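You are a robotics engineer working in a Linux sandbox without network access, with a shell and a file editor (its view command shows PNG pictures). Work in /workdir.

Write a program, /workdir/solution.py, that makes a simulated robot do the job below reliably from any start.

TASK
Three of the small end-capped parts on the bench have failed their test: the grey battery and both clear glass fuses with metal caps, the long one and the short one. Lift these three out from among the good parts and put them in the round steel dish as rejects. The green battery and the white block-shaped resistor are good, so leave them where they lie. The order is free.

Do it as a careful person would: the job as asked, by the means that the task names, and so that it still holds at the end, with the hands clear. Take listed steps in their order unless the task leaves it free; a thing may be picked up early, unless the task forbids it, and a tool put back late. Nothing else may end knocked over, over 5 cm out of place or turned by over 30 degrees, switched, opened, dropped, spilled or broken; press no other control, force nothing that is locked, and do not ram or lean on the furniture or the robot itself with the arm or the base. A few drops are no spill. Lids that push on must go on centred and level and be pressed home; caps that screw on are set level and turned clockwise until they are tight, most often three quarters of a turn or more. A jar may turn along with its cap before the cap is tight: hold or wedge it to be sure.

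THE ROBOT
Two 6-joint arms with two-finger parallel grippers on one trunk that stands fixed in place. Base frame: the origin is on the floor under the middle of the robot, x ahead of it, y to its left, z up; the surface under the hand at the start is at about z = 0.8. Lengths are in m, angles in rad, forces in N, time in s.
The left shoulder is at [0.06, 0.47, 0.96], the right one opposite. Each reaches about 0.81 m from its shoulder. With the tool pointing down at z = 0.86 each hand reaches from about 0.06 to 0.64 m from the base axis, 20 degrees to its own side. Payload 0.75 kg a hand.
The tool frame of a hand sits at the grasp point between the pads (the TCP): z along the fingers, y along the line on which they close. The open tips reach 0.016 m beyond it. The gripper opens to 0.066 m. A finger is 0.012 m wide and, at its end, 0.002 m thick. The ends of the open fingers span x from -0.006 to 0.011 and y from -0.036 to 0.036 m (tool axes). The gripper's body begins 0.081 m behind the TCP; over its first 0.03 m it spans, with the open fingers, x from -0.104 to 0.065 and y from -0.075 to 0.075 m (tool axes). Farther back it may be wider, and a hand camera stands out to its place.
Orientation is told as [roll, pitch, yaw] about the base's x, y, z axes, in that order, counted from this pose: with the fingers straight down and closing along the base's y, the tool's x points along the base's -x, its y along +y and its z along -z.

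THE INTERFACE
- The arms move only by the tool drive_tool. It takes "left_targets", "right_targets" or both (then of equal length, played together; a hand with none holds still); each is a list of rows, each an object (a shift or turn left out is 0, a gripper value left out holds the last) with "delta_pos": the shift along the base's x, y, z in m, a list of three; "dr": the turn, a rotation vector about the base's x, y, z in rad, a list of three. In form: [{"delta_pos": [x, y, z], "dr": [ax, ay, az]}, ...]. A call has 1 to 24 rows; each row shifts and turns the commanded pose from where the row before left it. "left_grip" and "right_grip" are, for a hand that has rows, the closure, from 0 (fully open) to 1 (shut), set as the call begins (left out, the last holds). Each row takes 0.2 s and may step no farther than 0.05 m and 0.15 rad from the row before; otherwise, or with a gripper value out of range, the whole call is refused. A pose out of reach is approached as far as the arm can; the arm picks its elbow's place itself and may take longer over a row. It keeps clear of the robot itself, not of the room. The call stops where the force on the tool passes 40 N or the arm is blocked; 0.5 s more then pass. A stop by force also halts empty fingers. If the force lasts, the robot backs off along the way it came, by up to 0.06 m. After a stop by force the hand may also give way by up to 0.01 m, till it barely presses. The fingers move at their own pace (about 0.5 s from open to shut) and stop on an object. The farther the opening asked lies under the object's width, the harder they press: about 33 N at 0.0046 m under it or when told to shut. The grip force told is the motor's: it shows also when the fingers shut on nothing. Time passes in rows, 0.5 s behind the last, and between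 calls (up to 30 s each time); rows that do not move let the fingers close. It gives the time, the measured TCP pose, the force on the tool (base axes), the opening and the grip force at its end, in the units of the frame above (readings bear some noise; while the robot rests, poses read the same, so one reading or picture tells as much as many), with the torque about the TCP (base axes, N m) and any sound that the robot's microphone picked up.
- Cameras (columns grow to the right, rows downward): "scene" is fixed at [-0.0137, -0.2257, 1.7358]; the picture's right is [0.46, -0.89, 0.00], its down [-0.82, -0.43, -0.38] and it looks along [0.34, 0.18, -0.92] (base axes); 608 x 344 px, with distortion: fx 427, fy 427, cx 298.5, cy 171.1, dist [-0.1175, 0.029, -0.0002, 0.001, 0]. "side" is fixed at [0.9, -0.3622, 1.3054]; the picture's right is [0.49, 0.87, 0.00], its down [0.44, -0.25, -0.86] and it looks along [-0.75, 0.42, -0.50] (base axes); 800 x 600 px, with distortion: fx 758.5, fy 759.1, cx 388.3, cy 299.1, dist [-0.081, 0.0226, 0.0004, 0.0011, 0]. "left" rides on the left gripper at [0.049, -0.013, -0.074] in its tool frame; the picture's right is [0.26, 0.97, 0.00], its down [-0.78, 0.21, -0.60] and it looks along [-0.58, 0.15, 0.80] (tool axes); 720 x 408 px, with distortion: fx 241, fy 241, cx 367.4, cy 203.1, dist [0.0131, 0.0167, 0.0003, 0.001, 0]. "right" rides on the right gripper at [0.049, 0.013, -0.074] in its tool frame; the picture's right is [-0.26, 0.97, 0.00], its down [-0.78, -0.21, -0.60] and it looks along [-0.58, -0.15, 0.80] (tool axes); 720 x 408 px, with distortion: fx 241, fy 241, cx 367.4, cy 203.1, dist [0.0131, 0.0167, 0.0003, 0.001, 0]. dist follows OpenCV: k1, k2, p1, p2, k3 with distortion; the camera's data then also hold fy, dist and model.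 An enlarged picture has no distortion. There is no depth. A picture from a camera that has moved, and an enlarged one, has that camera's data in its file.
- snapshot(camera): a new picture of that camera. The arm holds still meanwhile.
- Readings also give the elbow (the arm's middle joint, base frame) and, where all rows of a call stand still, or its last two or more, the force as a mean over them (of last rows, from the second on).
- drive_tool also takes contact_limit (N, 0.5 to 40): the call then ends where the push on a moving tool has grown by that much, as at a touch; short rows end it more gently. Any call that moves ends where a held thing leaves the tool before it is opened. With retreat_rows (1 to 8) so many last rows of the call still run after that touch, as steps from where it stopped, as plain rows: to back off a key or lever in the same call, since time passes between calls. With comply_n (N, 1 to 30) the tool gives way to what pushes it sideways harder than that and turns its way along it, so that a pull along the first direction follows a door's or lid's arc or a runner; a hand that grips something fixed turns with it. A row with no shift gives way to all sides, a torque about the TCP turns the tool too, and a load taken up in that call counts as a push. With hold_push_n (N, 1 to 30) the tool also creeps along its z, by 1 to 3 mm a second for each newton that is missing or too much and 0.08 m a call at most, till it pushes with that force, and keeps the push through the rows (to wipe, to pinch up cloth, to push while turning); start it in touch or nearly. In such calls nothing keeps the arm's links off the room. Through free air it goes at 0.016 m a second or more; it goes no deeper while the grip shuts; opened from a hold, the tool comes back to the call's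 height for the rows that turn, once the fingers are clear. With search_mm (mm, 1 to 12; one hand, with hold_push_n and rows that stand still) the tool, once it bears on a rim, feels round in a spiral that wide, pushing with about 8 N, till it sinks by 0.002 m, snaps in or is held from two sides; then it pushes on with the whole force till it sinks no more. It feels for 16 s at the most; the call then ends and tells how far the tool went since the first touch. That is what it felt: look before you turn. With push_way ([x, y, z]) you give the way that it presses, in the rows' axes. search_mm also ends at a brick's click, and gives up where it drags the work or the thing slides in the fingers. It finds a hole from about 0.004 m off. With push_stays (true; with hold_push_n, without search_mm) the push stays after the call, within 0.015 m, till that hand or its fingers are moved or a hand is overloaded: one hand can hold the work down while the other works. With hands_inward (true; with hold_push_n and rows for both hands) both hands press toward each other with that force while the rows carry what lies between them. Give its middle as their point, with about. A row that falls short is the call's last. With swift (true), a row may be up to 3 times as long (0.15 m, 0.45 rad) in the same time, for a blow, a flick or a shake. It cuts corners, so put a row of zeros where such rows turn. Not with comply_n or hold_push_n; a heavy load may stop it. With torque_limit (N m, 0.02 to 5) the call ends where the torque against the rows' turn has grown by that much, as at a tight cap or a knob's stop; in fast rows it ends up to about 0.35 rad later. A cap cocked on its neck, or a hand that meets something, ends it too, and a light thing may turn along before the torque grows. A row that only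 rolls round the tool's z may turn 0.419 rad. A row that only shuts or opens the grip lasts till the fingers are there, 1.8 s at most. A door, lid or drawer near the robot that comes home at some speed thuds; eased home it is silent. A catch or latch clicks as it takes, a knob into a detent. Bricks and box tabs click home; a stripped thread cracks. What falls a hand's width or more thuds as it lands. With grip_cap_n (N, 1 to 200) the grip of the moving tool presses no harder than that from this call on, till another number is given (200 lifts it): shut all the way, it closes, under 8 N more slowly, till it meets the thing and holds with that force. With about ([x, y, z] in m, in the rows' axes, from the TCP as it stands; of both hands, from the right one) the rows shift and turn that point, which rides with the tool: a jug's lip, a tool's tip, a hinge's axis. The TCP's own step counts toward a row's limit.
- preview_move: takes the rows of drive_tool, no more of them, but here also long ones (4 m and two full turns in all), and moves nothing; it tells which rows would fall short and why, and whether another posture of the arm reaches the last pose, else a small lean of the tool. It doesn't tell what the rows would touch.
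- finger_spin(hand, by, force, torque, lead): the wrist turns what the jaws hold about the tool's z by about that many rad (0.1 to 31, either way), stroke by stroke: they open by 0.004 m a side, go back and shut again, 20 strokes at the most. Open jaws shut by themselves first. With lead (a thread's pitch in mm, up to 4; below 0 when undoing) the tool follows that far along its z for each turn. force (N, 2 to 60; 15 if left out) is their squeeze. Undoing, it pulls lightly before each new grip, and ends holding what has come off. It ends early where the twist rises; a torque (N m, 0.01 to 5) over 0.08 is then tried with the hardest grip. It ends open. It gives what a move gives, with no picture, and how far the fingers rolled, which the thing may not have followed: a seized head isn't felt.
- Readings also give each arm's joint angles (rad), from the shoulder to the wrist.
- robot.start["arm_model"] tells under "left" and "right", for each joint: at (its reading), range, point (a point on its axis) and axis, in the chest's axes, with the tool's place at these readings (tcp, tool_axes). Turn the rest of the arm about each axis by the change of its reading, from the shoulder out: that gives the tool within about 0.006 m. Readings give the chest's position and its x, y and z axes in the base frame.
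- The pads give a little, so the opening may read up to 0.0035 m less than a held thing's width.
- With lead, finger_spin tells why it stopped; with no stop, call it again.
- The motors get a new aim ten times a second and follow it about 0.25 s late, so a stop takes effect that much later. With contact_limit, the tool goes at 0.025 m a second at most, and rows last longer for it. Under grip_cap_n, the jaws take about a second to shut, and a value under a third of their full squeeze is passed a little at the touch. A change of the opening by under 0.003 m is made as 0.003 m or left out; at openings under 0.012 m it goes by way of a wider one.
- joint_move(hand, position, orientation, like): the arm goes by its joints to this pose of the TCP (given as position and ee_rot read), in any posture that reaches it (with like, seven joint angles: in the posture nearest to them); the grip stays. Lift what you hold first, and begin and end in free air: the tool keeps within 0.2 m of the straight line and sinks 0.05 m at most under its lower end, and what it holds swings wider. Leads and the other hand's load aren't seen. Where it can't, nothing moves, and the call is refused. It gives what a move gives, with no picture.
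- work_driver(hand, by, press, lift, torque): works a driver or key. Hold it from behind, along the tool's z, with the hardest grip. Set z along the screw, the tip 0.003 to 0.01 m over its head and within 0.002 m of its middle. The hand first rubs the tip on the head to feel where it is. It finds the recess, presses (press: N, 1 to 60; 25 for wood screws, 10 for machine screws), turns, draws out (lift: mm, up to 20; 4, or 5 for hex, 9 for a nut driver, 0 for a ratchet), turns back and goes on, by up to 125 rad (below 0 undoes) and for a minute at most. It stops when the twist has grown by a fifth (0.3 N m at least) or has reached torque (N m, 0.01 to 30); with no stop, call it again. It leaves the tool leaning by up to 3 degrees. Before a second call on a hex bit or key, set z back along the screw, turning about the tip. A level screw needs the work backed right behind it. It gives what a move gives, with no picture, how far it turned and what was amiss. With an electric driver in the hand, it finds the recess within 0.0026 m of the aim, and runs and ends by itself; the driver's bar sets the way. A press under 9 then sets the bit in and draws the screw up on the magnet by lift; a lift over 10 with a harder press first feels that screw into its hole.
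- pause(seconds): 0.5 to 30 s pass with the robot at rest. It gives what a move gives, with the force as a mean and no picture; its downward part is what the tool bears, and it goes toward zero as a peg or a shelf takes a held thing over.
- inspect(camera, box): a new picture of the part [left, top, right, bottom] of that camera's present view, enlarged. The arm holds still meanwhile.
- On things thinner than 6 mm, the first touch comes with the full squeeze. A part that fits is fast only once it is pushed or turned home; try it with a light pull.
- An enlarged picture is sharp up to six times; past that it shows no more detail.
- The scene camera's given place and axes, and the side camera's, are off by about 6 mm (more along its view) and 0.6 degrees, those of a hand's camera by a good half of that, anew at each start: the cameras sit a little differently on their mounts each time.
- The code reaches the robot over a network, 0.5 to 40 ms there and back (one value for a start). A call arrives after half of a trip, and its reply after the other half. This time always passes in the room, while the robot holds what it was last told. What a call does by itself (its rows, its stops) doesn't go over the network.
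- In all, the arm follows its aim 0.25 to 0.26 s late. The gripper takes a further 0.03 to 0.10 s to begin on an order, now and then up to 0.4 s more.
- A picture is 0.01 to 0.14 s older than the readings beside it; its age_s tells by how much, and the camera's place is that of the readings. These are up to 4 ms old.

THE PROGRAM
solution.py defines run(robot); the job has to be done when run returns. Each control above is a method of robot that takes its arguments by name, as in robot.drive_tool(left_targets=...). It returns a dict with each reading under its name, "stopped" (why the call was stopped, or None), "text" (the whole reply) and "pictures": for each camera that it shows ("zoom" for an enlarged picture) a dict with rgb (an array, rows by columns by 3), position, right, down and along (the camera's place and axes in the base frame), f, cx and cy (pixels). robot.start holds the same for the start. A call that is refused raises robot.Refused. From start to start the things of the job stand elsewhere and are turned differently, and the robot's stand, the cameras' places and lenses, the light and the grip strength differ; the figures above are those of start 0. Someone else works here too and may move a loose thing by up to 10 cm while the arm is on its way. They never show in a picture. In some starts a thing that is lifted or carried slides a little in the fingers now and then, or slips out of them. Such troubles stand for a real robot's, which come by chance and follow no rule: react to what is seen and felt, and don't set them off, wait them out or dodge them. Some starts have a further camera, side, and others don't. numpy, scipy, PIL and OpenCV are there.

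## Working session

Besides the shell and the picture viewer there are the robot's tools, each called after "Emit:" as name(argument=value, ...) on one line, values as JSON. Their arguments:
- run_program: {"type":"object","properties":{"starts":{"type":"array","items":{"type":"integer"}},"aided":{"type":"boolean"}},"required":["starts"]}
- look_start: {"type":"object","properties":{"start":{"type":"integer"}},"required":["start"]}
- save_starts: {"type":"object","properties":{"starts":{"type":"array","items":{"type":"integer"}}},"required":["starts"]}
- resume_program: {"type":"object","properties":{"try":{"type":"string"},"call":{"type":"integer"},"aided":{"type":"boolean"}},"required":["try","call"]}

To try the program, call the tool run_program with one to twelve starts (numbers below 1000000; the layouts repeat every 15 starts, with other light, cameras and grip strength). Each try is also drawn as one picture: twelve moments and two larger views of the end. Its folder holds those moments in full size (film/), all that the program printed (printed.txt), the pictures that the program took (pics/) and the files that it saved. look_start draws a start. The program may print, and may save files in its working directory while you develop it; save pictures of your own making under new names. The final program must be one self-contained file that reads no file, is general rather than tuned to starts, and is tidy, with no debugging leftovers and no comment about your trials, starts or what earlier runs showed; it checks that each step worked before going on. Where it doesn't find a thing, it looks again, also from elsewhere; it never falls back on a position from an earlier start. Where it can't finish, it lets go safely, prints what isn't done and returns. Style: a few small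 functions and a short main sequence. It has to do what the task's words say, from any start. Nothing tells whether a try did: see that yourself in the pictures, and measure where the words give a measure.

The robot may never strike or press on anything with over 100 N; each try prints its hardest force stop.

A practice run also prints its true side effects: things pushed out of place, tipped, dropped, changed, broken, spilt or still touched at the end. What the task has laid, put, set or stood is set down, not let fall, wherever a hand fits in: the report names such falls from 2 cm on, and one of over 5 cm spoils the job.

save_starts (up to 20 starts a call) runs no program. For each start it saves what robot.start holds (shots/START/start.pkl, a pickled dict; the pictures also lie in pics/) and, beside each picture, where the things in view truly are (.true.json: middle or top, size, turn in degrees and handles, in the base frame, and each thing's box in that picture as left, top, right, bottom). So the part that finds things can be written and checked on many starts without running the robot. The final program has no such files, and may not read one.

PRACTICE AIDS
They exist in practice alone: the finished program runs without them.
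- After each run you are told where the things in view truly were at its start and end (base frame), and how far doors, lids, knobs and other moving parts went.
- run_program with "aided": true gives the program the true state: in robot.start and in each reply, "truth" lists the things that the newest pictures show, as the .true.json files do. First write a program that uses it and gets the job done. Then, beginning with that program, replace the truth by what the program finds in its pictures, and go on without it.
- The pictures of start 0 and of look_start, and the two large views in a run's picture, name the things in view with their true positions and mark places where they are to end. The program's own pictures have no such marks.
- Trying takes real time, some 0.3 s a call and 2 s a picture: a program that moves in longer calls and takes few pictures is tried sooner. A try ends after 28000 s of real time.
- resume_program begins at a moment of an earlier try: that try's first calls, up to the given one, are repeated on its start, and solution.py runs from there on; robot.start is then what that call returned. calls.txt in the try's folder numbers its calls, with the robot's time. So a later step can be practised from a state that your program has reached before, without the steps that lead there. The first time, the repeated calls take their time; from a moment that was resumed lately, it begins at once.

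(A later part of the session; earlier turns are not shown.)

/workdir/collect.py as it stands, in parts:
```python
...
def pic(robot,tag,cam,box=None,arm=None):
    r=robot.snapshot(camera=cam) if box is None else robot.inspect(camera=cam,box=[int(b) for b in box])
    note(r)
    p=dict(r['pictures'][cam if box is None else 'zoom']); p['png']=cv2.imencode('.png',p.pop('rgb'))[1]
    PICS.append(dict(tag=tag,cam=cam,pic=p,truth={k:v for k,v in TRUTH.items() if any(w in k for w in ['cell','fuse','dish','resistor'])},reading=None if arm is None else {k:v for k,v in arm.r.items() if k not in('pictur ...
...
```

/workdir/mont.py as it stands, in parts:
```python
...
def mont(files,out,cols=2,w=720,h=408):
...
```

Emit:
run_program(starts=[0,1,3,6], aided=true)

```text
start 0: the program ran to its end; ended at 98 s after 107 calls; force stops 0; side effects: fuse long on the floor; picture: runs/003_start0/film.png
truly, at the start (base frame, m): grey penlight cell middle [0.312, 0.005, 0.807], turned 51.0 degrees; steel parts dish middle [0.317, -0.208, 0.821], turned 155.0 degrees; long glass fuse middle [0.238, -0.039, 0.803], turned -84.0 degrees; short glass fuse middle [0.415, -0.034, 0.803], turned 109.0 degrees; green penlight cell middle [0.367, -0.011, 0.807], turned -110.0 degrees; cement power resistor middle [0.425, 0.178, 0.804], turned 152.0 degrees; pen click button middle [0.491, 0.101, 0.804], slid to -0.0 (shut 0.0, open 0.006); ballpoint pen middle [0.558, 0.116, 0.811], turned -167.0 degrees; red lead alligator clip middle [0.538, 0.173, 0.803], turned -104.0 degrees; calculator clear key middle [0.491, -0.091, 0.816], slid to -0.0 (shut 0.0, open 0.002); calculator one key middle [0.514, -0.091, 0.816], slid to -0.0 (shut 0.0, open 0.002);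 red lead clip jaw middle [0.557, 0.162, 0.804], turned to 0.1 degrees (shut 0.0, open 21.0); calculator zero key middle [0.491, -0.114, 0.816], slid to -0.0 (shut 0.0, open 0.002); supply wire middle [0.582, 0.158, 0.807], turned -90.0 degrees; calculator four key middle [0.536, -0.091, 0.816], slid to -0.0 (shut 0.0, open 0.002); large unused loop jumper middle [0.601, 0.087, 0.813], turned -90.0 degrees
truly, at the end (base frame, m): grey penlight cell middle [0.339, -0.241, 0.821], turned 45.0 degrees; steel parts dish middle [0.317, -0.208, 0.821], turned 155.0 degrees; long glass fuse middle [0.337, -0.046, 0.003], turned -5.0 degrees; short glass fuse middle [0.415, -0.034, 0.803], turned 109.0 degrees; green penlight cell middle [0.367, -0.011, 0.807], turned -110.0 degrees; cement power resistor middle [0.425, 0.178, 0.804], turned 152.0 degrees; red meter lead middle [0.57, -0.542, 0.806]; black meter lead middle [0.576, -0.544, 0.806]; pliers middle [0.58, 0.762, 0.808], turned -10.0 degrees; red meter probe middle [0.596, -0.54, 0.806], turned -90.0 degrees; red meter lead plug middle [0.556, -0.363, 0.84], turned -90.0 degrees; black meter probe middle [0.596, -0.485, 0.806], turned -90.0 degrees; red supply lead middle [0.561, 0.388, 0.814]; black meter lead plug middle [0.556, -0.337, 0.84], turned -90.0 degrees
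truly, parts that move: pen click button slides from 0 (shut) to 6 (open) mm: -0 at the start, -0 to -0 on the way, -0 at the end; calculator clear key slides from 0 (shut) to 2 (open) mm: -0 at the start, -0 to -0 on the way, -0 at the end; calculator one key slides from 0 (shut) to 2 (open) mm: -0 at the start, -0 to -0 on the way, -0 at the end; red lead clip jaw turns from 0 (shut) to 21 (open) degrees: 0.1 at the start, 0.1 to 0.1 on the way, 0.1 at the end; calculator zero key slides from 0 (shut) to 2 (open) mm: -0 at the start, -0 to -0 on the way, -0 at the end; calculator four key slides from 0 (shut) to 2 (open) mm: -0 at the start, -0 to -0 on the way, -0 at the end; calculator plus key slides from 0 (shut) to 2 (open) mm: -0 at the start, -0 to -0 on the way, -0 at the end; calculator equals key slides from 0 (shut) to 2 (open) mm: -0 at the start, -0 to -0 on the way, -0 at the end
torque: [0.01, 0.03, 0.01]
left_opening: 0.066
left_gripper_force: 0.1
left_joint angles: [-0.585, -0.246, 0.0, 1.845, 0.024, 1.543, -0.581]
left_elbow: [0.0472, 0.46
still right 80.0 cmd [ 0.4124 -0.0413  0.6524] [0.4132, -0.0364, 0.8379] [0.014, 0.012, 1.904] F [-7.3, -8.4, -2.7] op 0.0239 0.0 None
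shut right 80.9 cmd [ 0.4124 -0.0413  0.6524] [0.4127, -0.0362, 0.8396] [0.016, 0.012, 1.897] F [-11.4, -12.9, -1.2] op 0.0 26.5 None
still right 81.7 cmd [ 0.4124 -0.0413  0.6524] [0.4128, -0.0361, 0.8397] [0.016, 0.011, 1.897] F [-6.4, -6.5, -1.5] op 0.0 25.7 None
lift right 83.2 cmd [ 0.4124 -0.0413  0.6927] [0.4121, -0.0386, 0.8625] [0.026, 0.016, 1.906] F [8.1, 11.5, -4.5] op 0.0 25.7 None
lift right 84.1 cmd [ 0.4131 -0.0388  0.7102] [0.4151, -0.0352, 0.8778] [0.004, 0.003, 1.904] F [-1.7, -2.4, -8.6] op 0.0 26.2 None
carry right 85.0 cmd [ 0.413  -0.0376  0.7174] [0.4163, -0.0335, 0.8867] [-0.004, 0.0, 1.899] F [1.1, 1.0, -7.3] op 0.0 26.2 None
carry right 85.7 cmd [ 0.4117 -0.0381  0.7157] [0.4157, -0.0325, 0.8893] [-0.011, -0.005, 1.901] F [21.4, 25.9, 0.7] op 0.0 25.8 None
lower right 87.7 cmd [ 0.411  -0.0396  0.6764] [0.413, -0.0345, 0.8592] [-0.014, -0.011, 1.901] F [15.8, 19.0, 0.7] op 0.0 25.4 None
touch right 89.6 cmd [ 0.411  -0.0396  0.6264] [0.4134, -0.0344, 0.8499] [-0.024, -0.015, 1.901] F [7.3, 8.8, 1.4] op 0.0 25.8 stopped in row 7 (right hand): the force on the tool changed by as much as was asked; the commanded pose now lies on the row's line, as far along as the tool got
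time_s: 89.6
left_position: [0.3, 0.6229, 1.0574]
left_ee_rot: [-0.021, -0.014, 0.005]
left_wrist_force: [1.1, -0.2, 0.2]
left_ft_torque: [0.0, -0.03, 0.03]
left_opening: 0.066
left_gripper_force: 0.0
left_joint angles: [-0.585, -0.246, 0.0, 1.845, 0.024, 1.543, -0.581]
left_elbow: [0.0472, 0.4621, 
open right 90.7 cmd [ 0.411  -0.0396  0.6264] [0.4126, -0.0355, 0.8501] [-0.018, -0.013, 1.901] F [-13.4, -16.7, -2.4] op 0.023 0.1 None
leave right 92.2 cmd [ 0.4134 -0.0381  0.6663] [0.4145, -0.0332, 0.8929] [-0.005, -0.004, 1.908] F [-17.9, -21.1, -4.0] op 0.023 0.0 None
leave right 93.0 cmd [ 0.4139 -0.0389  0.6634] [0.4153, -0.0334, 0.8937] [-0.005, -0.005, 1.904] F [-17.2, -20.7, -2.3] op 0.023 0.0 None
up right 94.1 cmd [ 0.4136 -0.0395  0.7297] [0.4186, -0.0312, 0.9585] [0.004, -0.002, 1.899] F [-18.8, -23.2, -6.9] op 0.023 0.0 None
park right 97.9 cmd [ 0.295  -0.6283  0.8212] [0.2942, -0.6152, 1.0548] [-0.014, 0.002, 0.005] F [-10.3, 6.2, -8.6] op 0.023 0.0 None

start 1: the program ran to its end; ended at 95 s after 105 calls; force stops 0; side effects: none; picture: runs/003_start1/film.png
truly, at the start (base frame, m): grey penlight cell middle [0.4, 0.386, 0.807], turned -177.0 degrees; steel parts dish middle [0.431, 0.056, 0.821], turned -47.0 degrees; long glass fuse middle [0.355, 0.283, 0.803], turned -118.0 degrees; short glass fuse middle [0.419, 0.274, 0.803], turned 83.0 degrees; green penlight cell middle [0.452, 0.236, 0.807], turned 87.0 degrees; cement power resistor middle [0.504, 0.416, 0.804], turned 40.0 degrees; red meter lead plug middle [0.656, -0.363, 0.84], turned -90.0 degrees; black meter lead plug middle [0.656, -0.337, 0.84], turned -90.0 degrees; red meter lead middle [0.67, -0.542, 0.806]; black meter lead middle [0.676, -0.544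, 0.806]; black meter probe middle [0.696, -0.485, 0.806], turned -90.0 degrees; multimeter selector middle [0.71, -0.35, 0.838], turned to 0.0 degrees (shut 0.0, open 120.0); red meter probe middle [0.696, -0.54, 0.806], turned -90.0 degrees; red supply lead middle [0.661, 0.388, 0.814]; multimeter middle [0.72, -0.35, 0.817], turned -90.0 degrees; calculator plus key middle [0.591, -0.159, 0.816], slid to -0.0 (shut 0.0, open 0.002)
truly, at the end (base frame, m): grey penlight cell middle [0.399, 0.397, 0.807], turned -177.0 degrees; steel parts dish middle [0.431, 0.056, 0.821], turned -47.0 degrees; long glass fuse middle [0.423, 0.063, 0.817], turned -50.0 degrees; short glass fuse middle [0.446, 0.081, 0.817], turned 130.0 degrees; green penlight cell middle [0.452, 0.236, 0.807], turned 87.0 degrees; cement power resistor middle [0.504, 0.416, 0.804], turned 40.0 degrees
truly, parts that move: multimeter selector turns from 0 (shut) to 120 (open) degrees: 0 at the start, 0 to 0 on the way, 0 at the end; calculator plus key slides from 0 (shut) to 2 (open) mm: -0 at the start, -0 to -0 on the way, -0 at the end; calculator minus key slides from 0 (shut) to 2 (open) mm: -0 at the start, -0 to -0 on the way, -0 at the end; supply output switch turns from -10 (shut) to 10 (open) degrees: 10 at the start, 10 to 10 on the way, 10 at the end; red lead clip jaw turns from 0 (shut) to 21 (open) degrees: -0 at the start, -0 to -0 on the way, -0 at the end; pen click button slides from 0 (shut) to 6 (open) mm: -0 at the start, -0 to -0 on the way, -0 at the end; black lead clip jaw turns from 0 (shut) to 21 (open) degrees: -0 at the start, -0 to -0 on the way, -0 at the end; calculator clear key slides from 0 (shut) to 2 (open) mm: -0 at the start, -0 to -0 on the way,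 -0 at the end
 0.0, -1.691]
left_wrist_force: [1.0, -0.5, -1.5]
left_ft_torque: [-0.17, -0.4, -0.04]
left_opening: 0.0239
left_gripper_force: 0.1
left_joint angles: [0.499, 0.428, 0.0, 1.84, -0.002, 0.876, -1.192]
left_elbow: [0.217, 0.385, 1.2
still left 74.2 cmd [0.419  0.2753 0.65  ] [0.416, 0.2764, 0.817] [-0.017, 0.007, -1.691] F [-7.1, 3.8, 0.4] op 0.0239 0.1 None
shut left 75.2 cmd [0.419  0.2753 0.65  ] [0.4161, 0.276, 0.8169] [-0.016, 0.005, -1.691] F [1.5, -0.5, 1.4] op 0.0049 32.9 None
still left 75.9 cmd [0.419  0.2753 0.65  ] [0.4162, 0.2761, 0.8169] [-0.016, 0.005, -1.691] F [2.2, -1.4, 2.1] op 0.0049 32.4 None
lift left 77.8 cmd [0.419  0.2753 0.7131] [0.4138, 0.2777, 0.8677] [-0.028, 0.009, -1.691] F [0.3, -0.1, -8.3] op 0.0049 33.2 None
lift left 78.8 cmd [0.4214 0.2737 0.7254] [0.417, 0.2761, 0.8798] [0.0, 0.0, -1.695] F [-0.9, 1.5, -8.9] op 0.0049 32.9 None
carry left 81.3 cmd [0.451  0.0811 0.7306] [0.4498, 0.0838, 0.8952] [0.046, 0.001, -0.845] F [-16.7, 17.8, -2.9] op 0.0049 33.1 None
carry left 82.0 cmd [0.4479 0.0807 0.7204] [0.4471, 0.0809, 0.8875] [0.005, 0.0, -0.834] F [4.5, -4.7, 5.9] op 0.0049 33.4 None
lower left 84.0 cmd [0.4475 0.0833 0.6829] [0.4469, 0.0829, 0.8517] [0.0, -0.003, -0.843] F [3.9, -2.8, 5.6] op 0.0049 32.6 None
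touch left 86.1 cmd [0.4475 0.0833 0.6329] [0.4462, 0.0835, 0.8315] [-0.003, 0.002, -0.841] F [-3.5, 2.5, -1.1] op 0.0049 32.3 stopped in row 8 (left hand): the force on the tool changed by as much as was asked; the commanded pose now lies on the row's line, as far along as the tool got
time_s: 86.1
left_position: [0.4462, 0.0835, 0.8315]
left_ee_rot: [-0.003, 0.002, -0.841]
left_wrist_force: [-3.5, 2.5, -1.1]
left_ft_torque: [-0.23, -0.35, 0.01]
left_opening: 0.0049
left_gripper_force: 32.3
left_joint angles: [0.785, 0.822, 0.0, 1.051, 0.003, 1.271, -0.059]
left_elbow: [0.2439, 0.
open left 87.5 cmd [0.4475 0.0833 0.6329] [0.4463, 0.0835, 0.8316] [-0.003, 0.002, -0.841] F [6.5, -7.4, 1.3] op 0.0232 0.1 None
leave left 89.2 cmd [0.4478 0.0833 0.6913] [0.4444, 0.0864, 0.8723] [-0.007, 0.04, -0.841] F [-1.2, -0.2, -7.4] op 0.0232 0.1 None
leave left 90.2 cmd [0.4501 0.0803 0.709 ] [0.4483, 0.0842, 0.8897] [0.004, 0.007, -0.841] F [0.7, 0.4, -7.0] op 0.0232 0.0 None
up left 91.3 cmd [0.4485 0.0796 0.7793] [0.4497, 0.0808, 0.9592] [-0.002, -0.011, -0.841] F [-0.1, 0.3, -7.1] op 0.0232 0.1 None
park left 94.9 cmd [0.2988 0.6188 0.8701] [0.3002, 0.615, 1.0778] [0.0, -0.043, -0.003] F [-8.2, -5.3, -8.5] op 0.0232 0.0 None

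start 3: the program ran to its end; ended at 94 s after 107 calls; force stops 0; side effects: none; picture: runs/003_start3/film.png
truly, at the start (base frame, m): grey penlight cell middle [0.262, -0.041, 0.807], turned 72.0 degrees; steel parts dish middle [0.35, -0.339, 0.821], turned -102.0 degrees; long glass fuse middle [0.387, -0.233, 0.803], turned -3.0 degrees; short glass fuse middle [0.372, -0.185, 0.803], turned 137.0 degrees; green penlight cell middle [0.494, -0.18, 0.807], turned 73.0 degrees; cement power resistor middle [0.37, 0.029, 0.804], turned -131.0 degrees; red supply lead middle [0.611, 0.388, 0.814]; black supply lead middle [0.645, 0.354, 0.815]; red meter lead plug middle [0.606, -0.363, 0.84], turned -90.0 degrees; black meter lead plug middle [0.606, -0.337, 0.84], turned -90.0 degrees; black supply lead plug middle [0.784, 0.463, 0.874], turned -90.0 degrees; red supply lead plug middle [0.784, 0.497, 0.874], turned -90.0 degrees; red lead alligator clip middle [0.588, 0.173, 0.803], turned -104.0 degrees; pliers middle [0.63, 0.762, 0.808], turned -10.0 degrees; supply output switch middle [0.794, 0.41, 0.87], turned to 10.0 degrees (shut -10.0, open 10.0); calculator plus key middle [0.541, -0.16, 0.816], slid to -0.0 (shut 0.0, open 0.002)
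truly, at the end (base frame, m): grey penlight cell middle [0.351, -0.365, 0.821], turned 26.0 degrees; steel parts dish middle [0.348, -0.334, 0.821], turned -103.0 degrees; long glass fuse middle [0.395, -0.298, 0.803], turned 6.0 degrees; short glass fuse middle [0.312, -0.261, 0.803], turned 142.0 degrees; green penlight cell middle [0.494, -0.18, 0.807], turned 73.0 degrees; cement power resistor middle [0.37, 0.029, 0.804], turned -131.0 degrees; red meter lead middle [0.62, -0.542, 0.806]; pliers middle [0.63, 0.762, 0.808], turned -10.0 degrees; black meter lead middle [0.626, -0.544, 0.806]
truly, parts that move: supply output switch turns from -10 (shut) to 10 (open) degrees: 10 at the start, 10 to 10 on the way, 10 at the end; calculator plus key slides from 0 (shut) to 2 (open) mm: -0 at the start, -0 to -0 on the way, -0 at the end; calculator clear key slides from 0 (shut) to 2 (open) mm: -0 at the start, -0 to -0 on the way, -0 at the end; calculator zero key slides from 0 (shut) to 2 (open) mm: -0 at the start, -0 to -0 on the way, -0 at the end; calculator equals key slides from 0 (shut) to 2 (open) mm: -0 at the start, -0 to -0 on the way, -0 at the end; calculator one key slides from 0 (shut) to 2 (open) mm: -0 at the start, -0 to -0 on the way, -0 at the end; calculator two key slides from 0 (shut) to 2 (open) mm: -0 at the start, -0 to -0 on the way, -0 at the end; calculator three key slides from 0 (shut) to 2 (open) mm: -0 at the start, -0 to -0 on the way, -0 at the end
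, -0.6]
left_ft_torque: [-0.01, -0.01, -0.01]
left_opening: 0.0659
left_gripper_force: 0.1
left_joint angles: [-0.567, -0.234, 0.0, 1.869, 0.01, 1.527, -0.569]
left_elbow: [0.05, 0.4639
still right 74.4 cmd [ 0.3624 -0.1915  0.6552] [0.3693, -0.1873, 0.8376] [-0.017, 0.007, -0.751] F [1.2, 1.1, -2.0] op 0.024 0.0 None
shut right 75.4 cmd [ 0.3624 -0.1915  0.6552] [0.3692, -0.1876, 0.8377] [-0.021, 0.007, -0.75] F [-0.4, -0.3, -1.5] op 0.0 26.0 None
still right 76.1 cmd [ 0.3624 -0.1915  0.6552] [0.3692, -0.1876, 0.8377] [-0.021, 0.007, -0.75] F [-1.5, -1.3, -1.6] op 0.0 26.3 None
lift right 77.6 cmd [ 0.3624 -0.1915  0.6975] [0.3676, -0.1901, 0.8699] [-0.026, 0.007, -0.75] F [-1.3, -0.9, -9.1] op 0.0 25.3 None
lift right 78.5 cmd [ 0.364  -0.189   0.7076] [0.3699, -0.188, 0.8799] [-0.003, 0.002, -0.751] F [0.4, -1.4, -8.1] op 0.0 26.2 None
carry right 79.2 cmd [ 0.3661 -0.186   0.7127] [0.3726, -0.184, 0.8864] [0.004, -0.003, -0.752] F [0.0, -2.2, -8.6] op 0.0 25.5 None
carry right 80.0 cmd [ 0.3655 -0.187   0.7113] [0.3725, -0.1837, 0.8866] [0.004, -0.003, -0.752] F [6.7, 5.7, -4.6] op 0.0 26.1 None
lower right 82.0 cmd [ 0.365  -0.1883  0.6747] [0.374, -0.1824, 0.8669] [0.038, -0.003, -0.751] F [1.9, 1.9, 6.2] op 0.0 25.1 None
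touch right 85.6 cmd [ 0.365  -0.1883  0.6247] [0.3749, -0.1822, 0.8183] [0.04, -0.003, -0.751] F [-2.5, -2.5, -0.1] op 0.0 25.2 stopped in row 13 (right hand): the force on the tool changed by as much as was asked; the commanded pose now lies on the row's line, as far along as the tool got
time_s: 85.6
left_position: [0.3005, 0.6208, 1.0467]
left_ee_rot: [-0.019, 0.01, 0.0]
left_wrist_force: [0.0, 0.1, -0.3]
left_ft_torque: [-0.02, -0.01, 0.03]
left_opening: 0.0659
left_gripper_force: 0.0
left_joint angles: [-0.567, -0.234, 0.0, 1.869, 0.01, 1.527, -0.569]
left_elbow: [0.05, 0.4639, 1
open right 86.5 cmd [ 0.365  -0.1883  0.6247] [0.3753, -0.1818, 0.8186] [0.042, -0.004, -0.75] F [-1.9, -0.2, 0.5] op 0.023 0.1 None
leave right 88.6 cmd [ 0.3617 -0.1915  0.6961] [0.3696, -0.1875, 0.8767] [-0.03, 0.0, -0.752] F [1.3, -0.6, -8.4] op 0.023 0.2 None
leave right 89.5 cmd [ 0.3641 -0.189   0.7094] [0.3732, -0.1841, 0.8898] [-0.007, 0.0, -0.754] F [-0.1, 0.2, -9.1] op 0.023 0.1 None
up right 90.7 cmd [ 0.3629 -0.1899  0.7796] [0.3736, -0.183, 0.9603] [0.007, 0.005, -0.747] F [0.0, 0.3, -7.4] op 0.023 0.1 None
park right 93.6 cmd [ 0.2893 -0.6269  0.8693] [0.3015, -0.6134, 1.067] [0.052, 0.006, 0.004] F [-8.8, 7.0, -6.7] op 0.023 0.1 None

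start 6: the program ran to its end; ended at 96 s after 105 calls; force stops 0; side effects: none; picture: runs/003_start6/film.png
truly, at the start (base frame, m): grey penlight cell middle [0.357, 0.322, 0.807], turned 147.0 degrees; steel parts dish middle [0.394, -0.11, 0.821], turned -175.0 degrees; long glass fuse middle [0.39, 0.129, 0.803], turned 161.0 degrees; short glass fuse middle [0.41, 0.012, 0.803], turned -6.0 degrees; green penlight cell middle [0.289, 0.27, 0.807], turned 45.0 degrees; cement power resistor middle [0.369, 0.438, 0.804], turned 64.0 degrees; calculator clear key middle [0.541, -0.091, 0.816], slid to -0.0 (shut 0.0, open 0.002); calculator zero key middle [0.541, -0.114, 0.816], slid to -0.0 (shut 0.0, open 0.002); calculator equals key middle [0.541, -0.137, 0.816], slid to -0.0 (shut 0.0, open 0.002); calculator plus key middle [0.541, -0.16, 0.816], slid to -0.0 (shut 0.0, open 0.002); calculator one key middle [0.564, -0.091, 0.816], slid to -0.0 (shut 0.0, open 0.002); calculator two key middle [0.564, -0.114, 0.816], slid to -0.0 (shut 0.0, open 0.002); calculator three key middle [0.564, -0.137, 0.816], slid to -0.0 (shut 0.0, open 0.002); calculator minus key middle [0.564, -0.16, 0.816], slid to -0.0 (shut 0.0, open 0.002); calculator four key middle [0.586, -0.091, 0.816], slid to -0.0 (shut 0.0, open 0.002); calculator five key middle [0.586, -0.114, 0.816], slid to -0.0 (shut 0.0, open 0.002)
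truly, at the end (base frame, m): grey penlight cell middle [0.349, 0.315, 0.807], turned 147.0 degrees; steel parts dish middle [0.394, -0.11, 0.821], turned -175.0 degrees; long glass fuse middle [0.4, 0.16, 0.803], turned 162.0 degrees; short glass fuse middle [0.401, -0.059, 0.803], turned -8.0 degrees; green penlight cell middle [0.289, 0.27, 0.807], turned 45.0 degrees; cement power resistor middle [0.369, 0.438, 0.804], turned 64.0 degrees; red meter lead middle [0.619, -0.542, 0.806]; black meter lead middle [0.626, -0.544, 0.806]; pliers middle [0.63, 0.762, 0.808], turned -10.0 degrees; red meter probe middle [0.646, -0.54, 0.806], turned -90.0 degrees
truly, parts that move: calculator clear key slides from 0 (shut) to 2 (open) mm: -0 at the start, -0 to -0 on the way, -0 at the end; calculator zero key slides from 0 (shut) to 2 (open) mm: -0 at the start, -0 to -0 on the way, -0 at the end; calculator equals key slides from 0 (shut) to 2 (open) mm: -0 at the start, -0 to -0 on the way, -0 at the end; calculator plus key slides from 0 (shut) to 2 (open) mm: -0 at the start, -0 to -0 on the way, -0 at the end; calculator one key slides from 0 (shut) to 2 (open) mm: -0 at the start, -0 to -0 on the way, -0 at the end; calculator two key slides from 0 (shut) to 2 (open) mm: -0 at the start, -0 to -0 on the way, -0 at the end; calculator three key slides from 0 (shut) to 2 (open) mm: -0 at the start, -0 to -0 on the way, -0 at the end; calculator minus key slides from 0 (shut) to 2 (open) mm: -0 at the start, -0 to -0 on the way, -0 at the end
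.011, -0.011, -0.105]
left_wrist_force: [9.2, -13.0, 0.1]
left_ft_torque: [-0.15, 0.02, -0.02]
left_opening: 0.024
left_gripper_force: 0.1
left_joint angles: [0.92, 0.941, 0.0, 0.778, 0.0, 1.407, 0.813]
left_elbow: [0.2279, 0.2489,
still left 75.9 cmd [0.4099 0.0099 0.6964] [0.4097, 0.0111, 0.8443] [-0.011, -0.011, -0.105] F [8.9, -11.3, 0.2] op 0.024 0.0 None
shut left 76.8 cmd [0.4099 0.0099 0.6964] [0.4092, 0.0117, 0.843] [-0.009, -0.007, -0.105] F [11.8, -14.5, 1.0] op 0.0 26.1 None
still left 77.6 cmd [0.4099 0.0099 0.6964] [0.4091, 0.0118, 0.8429] [-0.007, -0.007, -0.105] F [11.1, -15.0, 0.8] op 0.0 26.2 None
lift left 79.0 cmd [0.4099 0.0099 0.7335] [0.4092, 0.0117, 0.8808] [0.0, -0.002, -0.105] F [-11.6, 15.5, -4.3] op 0.0 26.1 None
lift left 79.7 cmd [0.4098 0.01   0.7327] [0.4095, 0.0113, 0.8829] [-0.003, -0.003, -0.105] F [-12.7, 16.3, -3.8] op 0.0 25.9 None
carry left 80.4 cmd [0.4103 0.0107 0.7348] [0.4092, 0.0116, 0.8831] [-0.002, -0.002, -0.105] F [-11.4, 14.7, -4.5] op 0.0 25.4 None
carry left 81.2 cmd [0.4111 0.0111 0.7367] [0.4102, 0.0109, 0.893] [-0.009, -0.005, -0.105] F [-19.6, 23.8, -4.0] op 0.0 26.0 None
lower left 83.4 cmd [0.4109 0.0122 0.6937] [0.4113, 0.0104, 0.8534] [-0.005, -0.004, -0.105] F [3.3, -4.7, 4.8] op 0.0 25.5 None
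touch left 86.3 cmd [0.4109 0.0122 0.6437] [0.411, 0.011, 0.8177] [-0.009, -0.009, -0.104] F [10.5, -14.8, 3.4] op 0.0 25.5 stopped in row 12 (left hand): the force on the tool changed by as much as was asked; the commanded pose now lies on the row's line, as far along as the tool got
time_s: 86.3
left_position: [0.411, 0.011, 0.8177]
left_ee_rot: [-0.009, -0.009, -0.104]
left_wrist_force: [10.5, -14.8, 3.4]
left_ft_torque: [-0.04, 0.13, 0.03]
left_opening: 0.0
left_gripper_force: 25.5
left_joint angles: [0.918, 0.977, 0.0, 0.799, 0.0, 1.354, 0.813]
left_elbow: [0.2309, 0.246, 1.
open left 87.3 cmd [0.4109 0.0122 0.6437] [0.412, 0.0138, 0.8184] [-0.003, -0.003, -0.106] F [3.7, -3.1, 3.3] op 0.0226 0.1 None
leave left 89.5 cmd [0.4089 0.0104 0.7153] [0.408, 0.0103, 0.8741] [0.01, 0.012, -0.105] F [-3.8, 5.1, -5.9] op 0.023 0.1 None
leave left 90.5 cmd [0.4109 0.0121 0.7312] [0.4096, 0.0081, 0.8934] [-0.002, 0.0, -0.105] F [8.8, -11.3, -1.8] op 0.023 0.0 None
up left 91.7 cmd [0.4113 0.016  0.7978] [0.4104, 0.0095, 0.9607] [-0.03, -0.026, -0.105] F [-10.2, 12.4, -3.3] op 0.023 0.1 None
park left 95.6 cmd [0.3009 0.6265 0.8871] [0.3015, 0.62, 1.0548] [-0.012, 0.002, 0.0] F [-8.5, -5.6, -7.0] op 0.023 0.0 None
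```

```bash
cd /workdir; ls runs/003_start0; for s in 0 1; do echo == $s; grep -E '^(low|touch|shut|lift|open) ' runs/003_start$s/printed.txt | sed -E 's/cmd \[[^]]*\]//; s/stopped in row ([0-9]+).*/STOP \1/' | cut -c1-140; done
```

```text
calls.txt
data.pkl
film
film.png
pics
printed.txt
solution.py
== 0
low right 13.9  [0.3127, 0.0066, 0.8502] [0.002, -0.01, 0.894] F [1.5, 3.4, 5.2] op 0.032 0.0 None
low right 14.6  [0.3112, 0.0056, 0.8455] [0.005, -0.007, 0.89] F [2.9, 5.3, 6.4] op 0.032 0.0 None
touch right 17.1  [0.3115, 0.0057, 0.817] [0.007, -0.007, 0.885] F [-4.9, -8.8, -1.6] op 0.0322 0.2 STOP 10
shut right 19.6  [0.3114, 0.006, 0.8171] [0.009, -0.007, 0.885] F [-3.7, -8.0, -0.2] op 0.0131 12.3 None
lift right 22.4  [0.3108, 0.0034, 0.8605] [-0.003, 0.03, 0.89] F [0.7, 0.3, -8.1] op 0.0131 12.3 None
lift right 23.3  [0.3112, 0.0062, 0.8798] [-0.003, 0.007, 0.89] F [0.4, -1.4, -8.0] op 0.0131 12.6 None
touch right 31.6  [0.3332, -0.236, 0.8302] [-0.002, -0.005, 0.796] F [-2.0, -2.5, -1.9] op 0.0131 12.0 STOP 7
open right 32.5  [0.3317, -0.2347, 0.8303] [0.003, -0.005, 0.796] F [1.4, 4.4, 2.4] op 0.032 0.0 None
low right 46.5  [0.2376, -0.0386, 0.849] [-0.005, -0.009, 1.683] F [1.2, 4.6, 6.9] op 0.0242 0.0 None
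low right 47.2  [0.2374, -0.0396, 0.844] [-0.002, -0.002, 1.679] F [-1.3, -1.3, 3.7] op 0.0242 0.0 None
touch right 48.3  [0.237, -0.0422, 0.8392] [0.007, 0.012, 1.679] F [-1.7, -3.3, -1.8] op 0.0242 0.0 STOP 3
shut right 50.6  [0.2375, -0.0445, 0.8397] [0.009, 0.022, 1.677] F [-0.2, -0.1, -0.9] op 0.0 20.9 None
lift right 53.0  [0.2358, -0.045, 0.8699] [0.014, 0.017, 1.674] F [2.2, 4.7, -6.7] op 0.0 21.2 None
lift right 53.9  [0.2388, -0.0447, 0.8794] [0.001, 0.002, 1.674] F [-0.3, 1.8, -8.7] op 0.0 20.9 None
touch right 60.6  [0.2388, -0.0352, 0.8172] [-0.016, -0.026, 1.678] F [0.7, 2.1, -4.1] op 0.0 20.7 STOP 13
open right 61.6  [0.2382, -0.0365, 0.8174] [-0.012, -0.019, 1.677] F [-3.2, -6.8, -3.9] op 0.0239 0.1 None
low right 77.2  [0.4143, -0.0341, 0.8479] [-0.002, 0.0, 1.906] F [4.0, 5.1, 6.0] op 0.0239 0.0 None
low right 78.0  [0.4142, -0.034, 0.8442] [-0.002, 0.0, 1.906] F [2.1, 4.1, 5.2] op 0.0239 0.1 None
touch right 79.2  [0.4133, -0.0358, 0.8364] [0.01, 0.009, 1.904] F [-10.4, -14.0, -4.1] op 0.0239 0.0 STOP 4
shut right 80.9  [0.4127, -0.0362, 0.8396] [0.016, 0.012, 1.897] F [-11.4, -12.9, -1.2] op 0.0 26.5 None
lift right 83.2  [0.4121, -0.0386, 0.8625] [0.026, 0.016, 1.906] F [8.1, 11.5, -4.5] op 0.0 25.7 None
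lift right 84.1  [0.4151, -0.0352, 0.8778] [0.004, 0.003, 1.904] F [-1.7, -2.4, -8.6] op 0.0 26.2 None
touch right 89.6  [0.4134, -0.0344, 0.8499] [-0.024, -0.015, 1.901] F [7.3, 8.8, 1.4] op 0.0 25.8 STOP 7
open right 90.7  [0.4126, -0.0355, 0.8501] [-0.018, -0.013, 1.901] F [-13.4, -16.7, -2.4] op 0.023 0.1 None
== 1
low left 9.4  [0.4, 0.3859, 0.8478] [-0.003, -0.004, 0.051] F [2.6, -0.9, 7.3] op 0.0319 0.0 None
low left 10.2  [0.3997, 0.3859, 0.8443] [-0.002, 0.002, 0.051] F [-1.0, -0.7, 3.9] op 0.0319 0.1 None
touch left 11.2  [0.3971, 0.3871, 0.84] [0.005, 0.015, 0.051] F [-3.0, 0.6, -4.0] op 0.0319 0.1 STOP 3
shut left 14.1  [0.3965, 0.3874, 0.8403] [0.007, 0.019, 0.054] F [-4.3, 1.1, -4.7] op 0.0 25.5 None
lift left 16.2  [0.3944, 0.3876, 0.8744] [0.004, 0.014, 0.054] F [-0.4, -0.8, -8.2] op 0.0 25.6 None
lift left 16.9  [0.3968, 0.3877, 0.8796] [-0.004, 0.002, 0.054] F [1.1, -0.8, -6.0] op 0.0 25.7 None
touch left 23.1  [0.4045, 0.3835, 0.8298] [-0.012, -0.03, 0.056] F [1.4, -0.4, -1.1] op 0.0 25.7 STOP 11
open left 24.1  [0.4036, 0.3844, 0.8299] [-0.009, -0.026, 0.054] F [2.7, -1.0, -1.6] op 0.0319 0.0 None
low left 37.8  [0.3556, 0.2832, 0.8473] [0.004, 0.002, -2.058] F [1.5, -1.9, 6.0] op 0.0239 0.1 None
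low left 38.6  [0.3549, 0.2827, 0.8448] [0.004, -0.004, -2.059] F [2.1, -1.1, 6.1] op 0.0239 0.0 None
touch left 41.1  [0.3533, 0.2842, 0.8163] [-0.005, -0.003, -2.059] F [-3.1, 1.4, -0.9] op 0.0239 0.1 STOP 10
shut left 43.4  [0.3533, 0.2842, 0.8164] [-0.005, -0.003, -2.059] F [-1.6, 0.7, -0.9] op 0.0049 16.0 None
lift left 46.1  [0.3504, 0.2866, 0.8709] [-0.03, 0.0, -2.06] F [0.1, 0.7, -10.3] op 0.0049 15.7 None
lift left 46.8  [0.3525, 0.2846, 0.8798] [-0.005, 0.003, -2.06] F [-0.5, 0.1, -7.7] op 0.0049 15.6 None
touch left 54.0  [0.4255, 0.0633, 0.8446] [0.0, -0.018, -0.841] F [-2.8, 1.6, -0.8] op 0.0049 15.9 STOP 7
open left 55.8  [0.4256, 0.0631, 0.8444] [0.0, -0.019, -0.841] F [9.1, -10.0, 1.7] op 0.0239 0.0 None
low left 70.2  [0.4176, 0.2739, 0.8457] [-0.005, 0.003, -1.691] F [2.2, -2.4, 5.4] op 0.0239 0.0 None
low left 70.9  [0.4193, 0.2744, 0.8444] [0.0, 0.002, -1.691] F [2.3, -1.5, 5.9] op 0.0239 0.0 None
touch left 73.5  [0.419, 0.2749, 0.8165] [0.0, 0.0, -1.691] F [1.0, -0.5, -1.5] op 0.0239 0.1 STOP 10
shut left 75.2  [0.4161, 0.276, 0.8169] [-0.016, 0.005, -1.691] F [1.5, -0.5, 1.4] op 0.0049 32.9 None
lift left 77.8  [0.4138, 0.2777, 0.8677] [-0.028, 0.009, -1.691] F [0.3, -0.1, -8.3] op 0.0049 33.2 None
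lift left 78.8  [0.417, 0.2761, 0.8798] [0.0, 0.0, -1.695] F [-0.9, 1.5, -8.9] op 0.0049 32.9 None
touch left 86.1  [0.4462, 0.0835, 0.8315] [-0.003, 0.002, -0.841] F [-3.5, 2.5, -1.1] op 0.0049 32.3 STOP 8
open left 87.5  [0.4463, 0.0835, 0.8316] [-0.003, 0.002, -0.841] F [6.5, -7.4, 1.3] op 0.0232 0.1 None
```

```bash
cd /workdir; cat > ds.py <<'E'
import pickle,cv2,numpy as np,glob
def load(run):
    d=pickle.load(open(f'/workdir/runs/{run}/data.pkl','rb'))
    for p in d['pics']:
        p['pic']['rgb']=cv2.imdecode(p['pic']['png'],1)
    return d
E
python3 -c "
from ds import *; from mont import mont
ims=[]
for run,name in [('003_start0','grey'),('003_start1','long'),('003_start1','short'),('003_start3','grey'),('003_start6','grey')]:
    d=load(run)
    for tag in ['highz','lowz','touchz','shutz']:
        ims+=[p['pic']['rgb'][:,:,::-1].copy() for p in d['pics'] if p['tag'].startswith(tag+' '+name)]
mont(ims,'v/m.png',4,440,250)
ims=[]
for run,name in [('003_start0','grey'),('003_start1','long'),('003_start1','short'),('003_start3','grey')]:
    d=load(run)
    for tag in ['dish','dishscene','down','left']:
        ims+=[p['pic']['rgb'][:,:,::-1].copy() for p in d['pics'] if p['tag'].startswith(tag+' '+name)]
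mont(ims,'v/m2.png',4,440,250)
"
```

```text
(no output)
```

View /workdir/v/m.png

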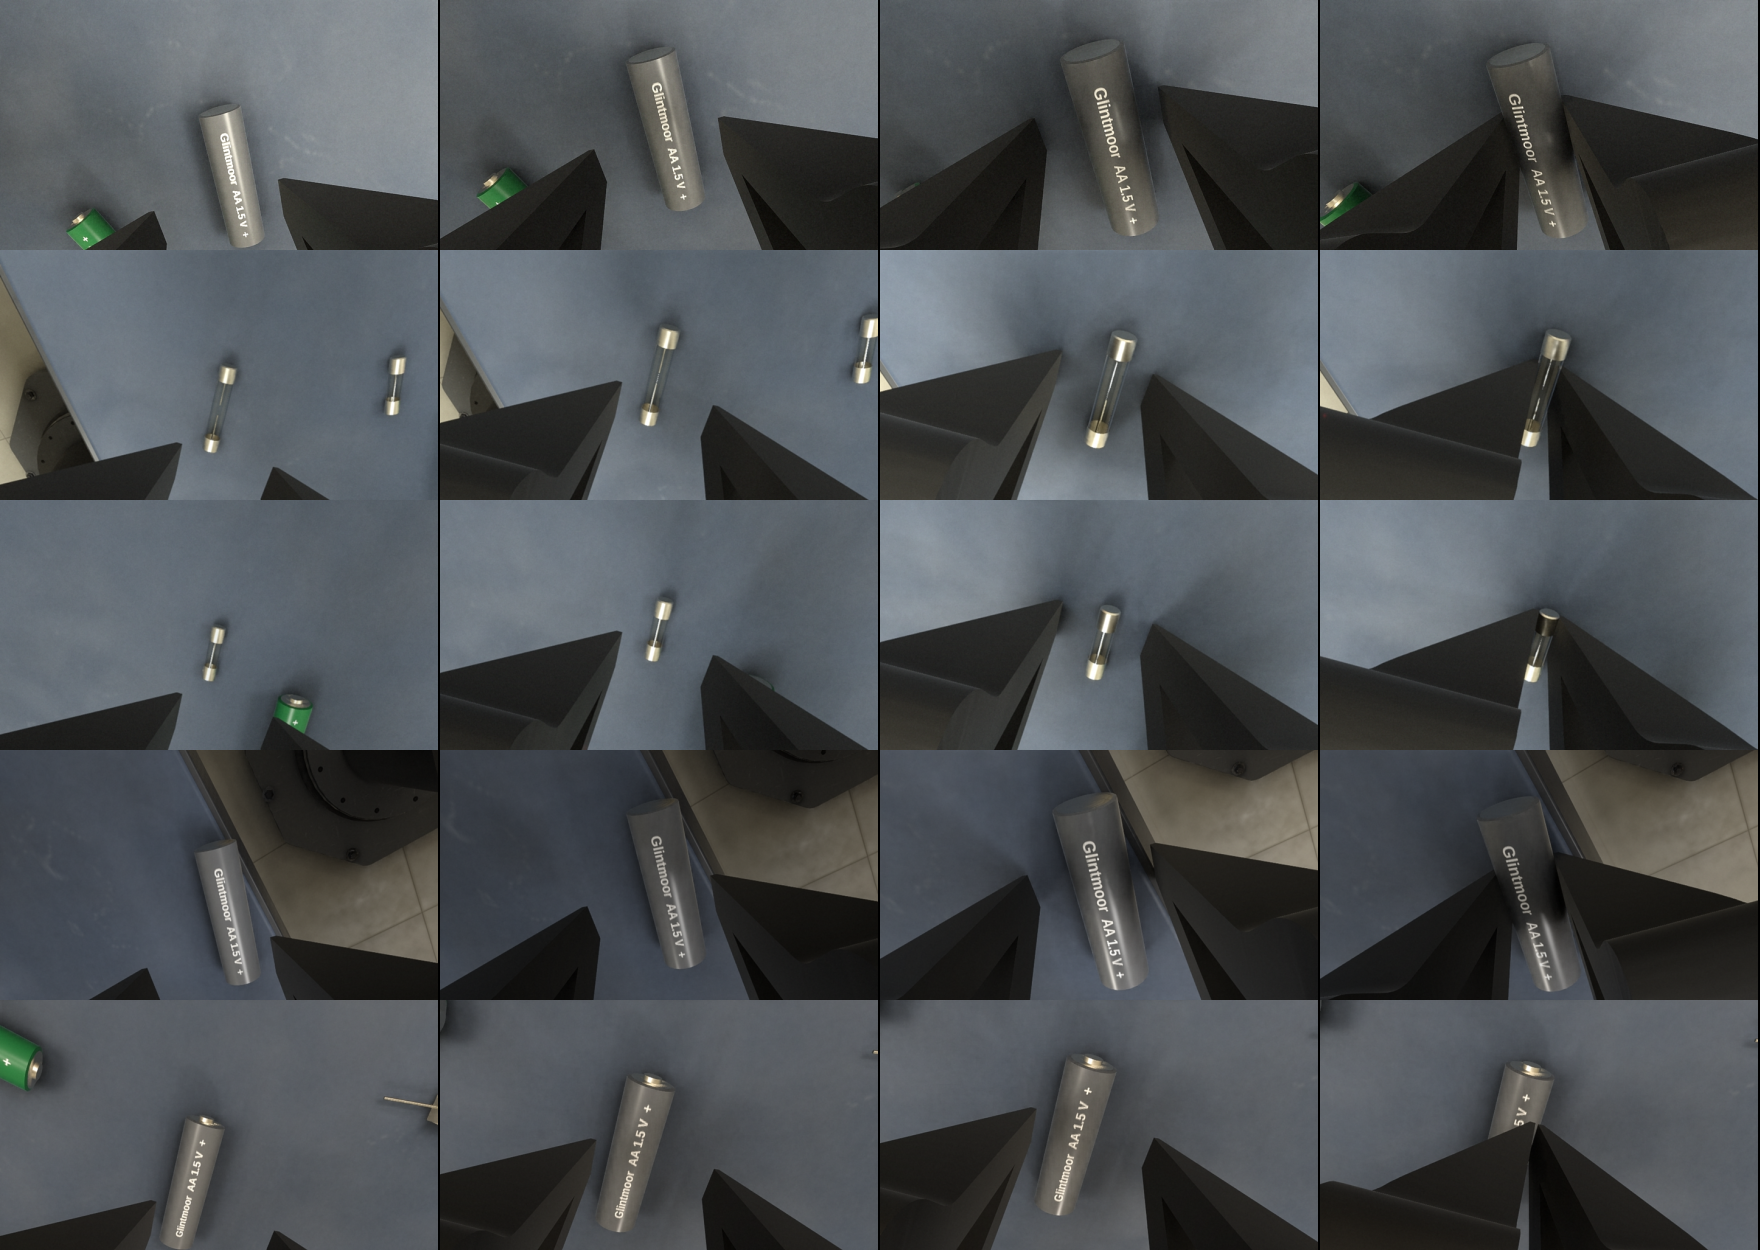

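View /workdir/v/m2.png

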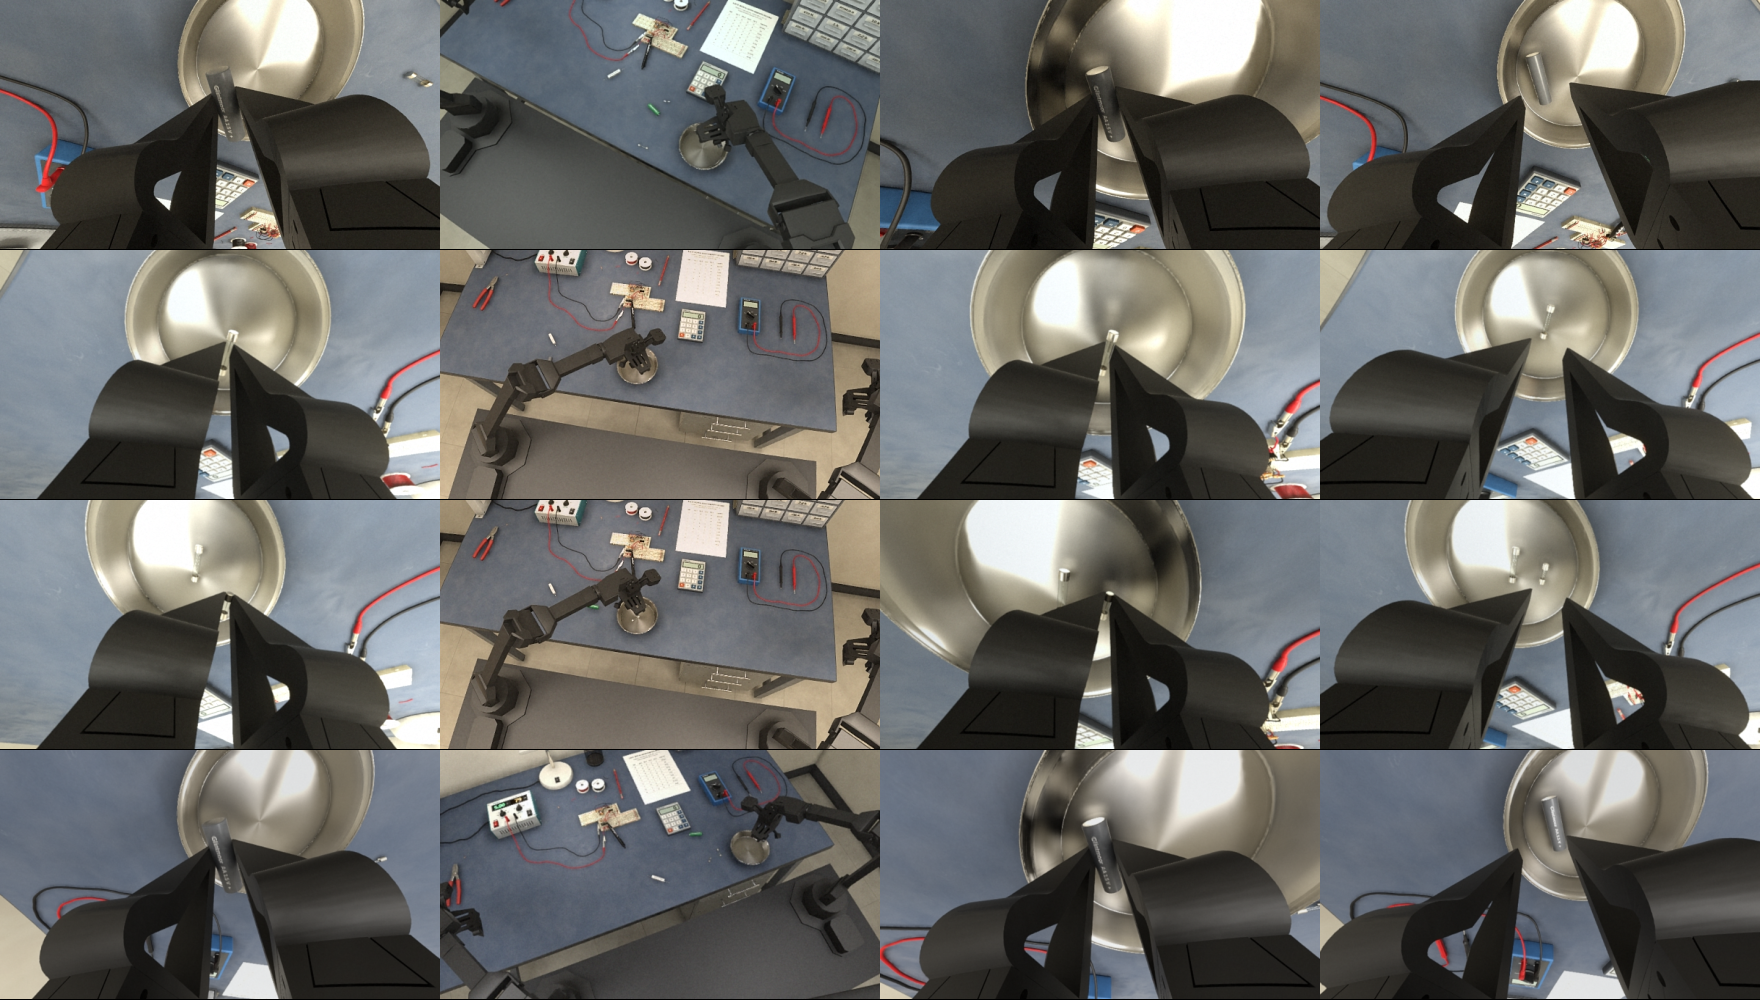

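```bash
cd /workdir; cat > vis0.py <<'E'
import numpy as np, cv2
def project(pic, points):
    local=(np.asarray(points,float)-pic['position'])@np.array([pic['right'],pic['down'],pic['along']]).T
    depth=np.maximum(local[...,2],1e-3)
    x,y=local[...,0]/depth,local[...,1]/depth
    if 'dist' in pic:
        k1,k2,p1,p2,k3=pic['dist']; r2=np.minimum(x*x+y*y,4)
        g=1+r2*(k1+r2*(k2+r2*k3))
        x,y=x*g+2*p1*x*y+p2*(r2+2*x*x),y*g+p1*(r2+2*y*y)+2*p2*x*y
    return np.stack([pic['cx']+pic['f']*x,pic['cy']+pic.get('fy',pic['f'])*y],-1)
def ortho(pics,lo,hi,z,res):
    xs,ys=np.arange(lo[0],hi[0],res),np.arange(lo[1],hi[1],res)
    G=np.stack(np.broadcast_arrays(xs[:,None],ys[None],z),-1)
    out=np.zeros(G.shape[:2]+(3,),np.float32);best=np.zeros(G.shape[:2],np.float32)
    for p in pics:
        uv=project(p,G).astype(np.float32);h,w=p['rgb'].shape[:2]
        m=np.minimum(np.minimum(uv[...,0],w-1-uv[...,0]),np.minimum(uv[...,1],h-1-uv[...,1]))
        t=m>best;out[t]=cv2.remap(p['rgb'],uv,None,cv2.INTER_LINEAR)[t];best[t]=m[t]
    return out,best>0
E
python3 -c "
from ds import *; from vis0 import *; from mont import mont
ims=[]
for run in ['003_start0','003_start3']:
    d=load(run)
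    t=[p['pic'] for p in d['pics'] if p['tag']=='tile']; print(len(t),t[0]['f'])
    o,v=ortho(t,(0.15,-0.5),(0.62,0.52),0.805,0.0012)
    b=cv2.GaussianBlur(o,(0,0),0.8)+8
    bl=np.log(b[...,2]/b[...,0])
    ims.append(np.hstack([o[:,:,::-1],np.dstack([np.clip(bl*300+80,0,255)]*3)]).astype(np.uint8))
cv2.imwrite('v/m.png',np.vstack(ims))
"
```

```text
13 1446.2
13 1473.0
```

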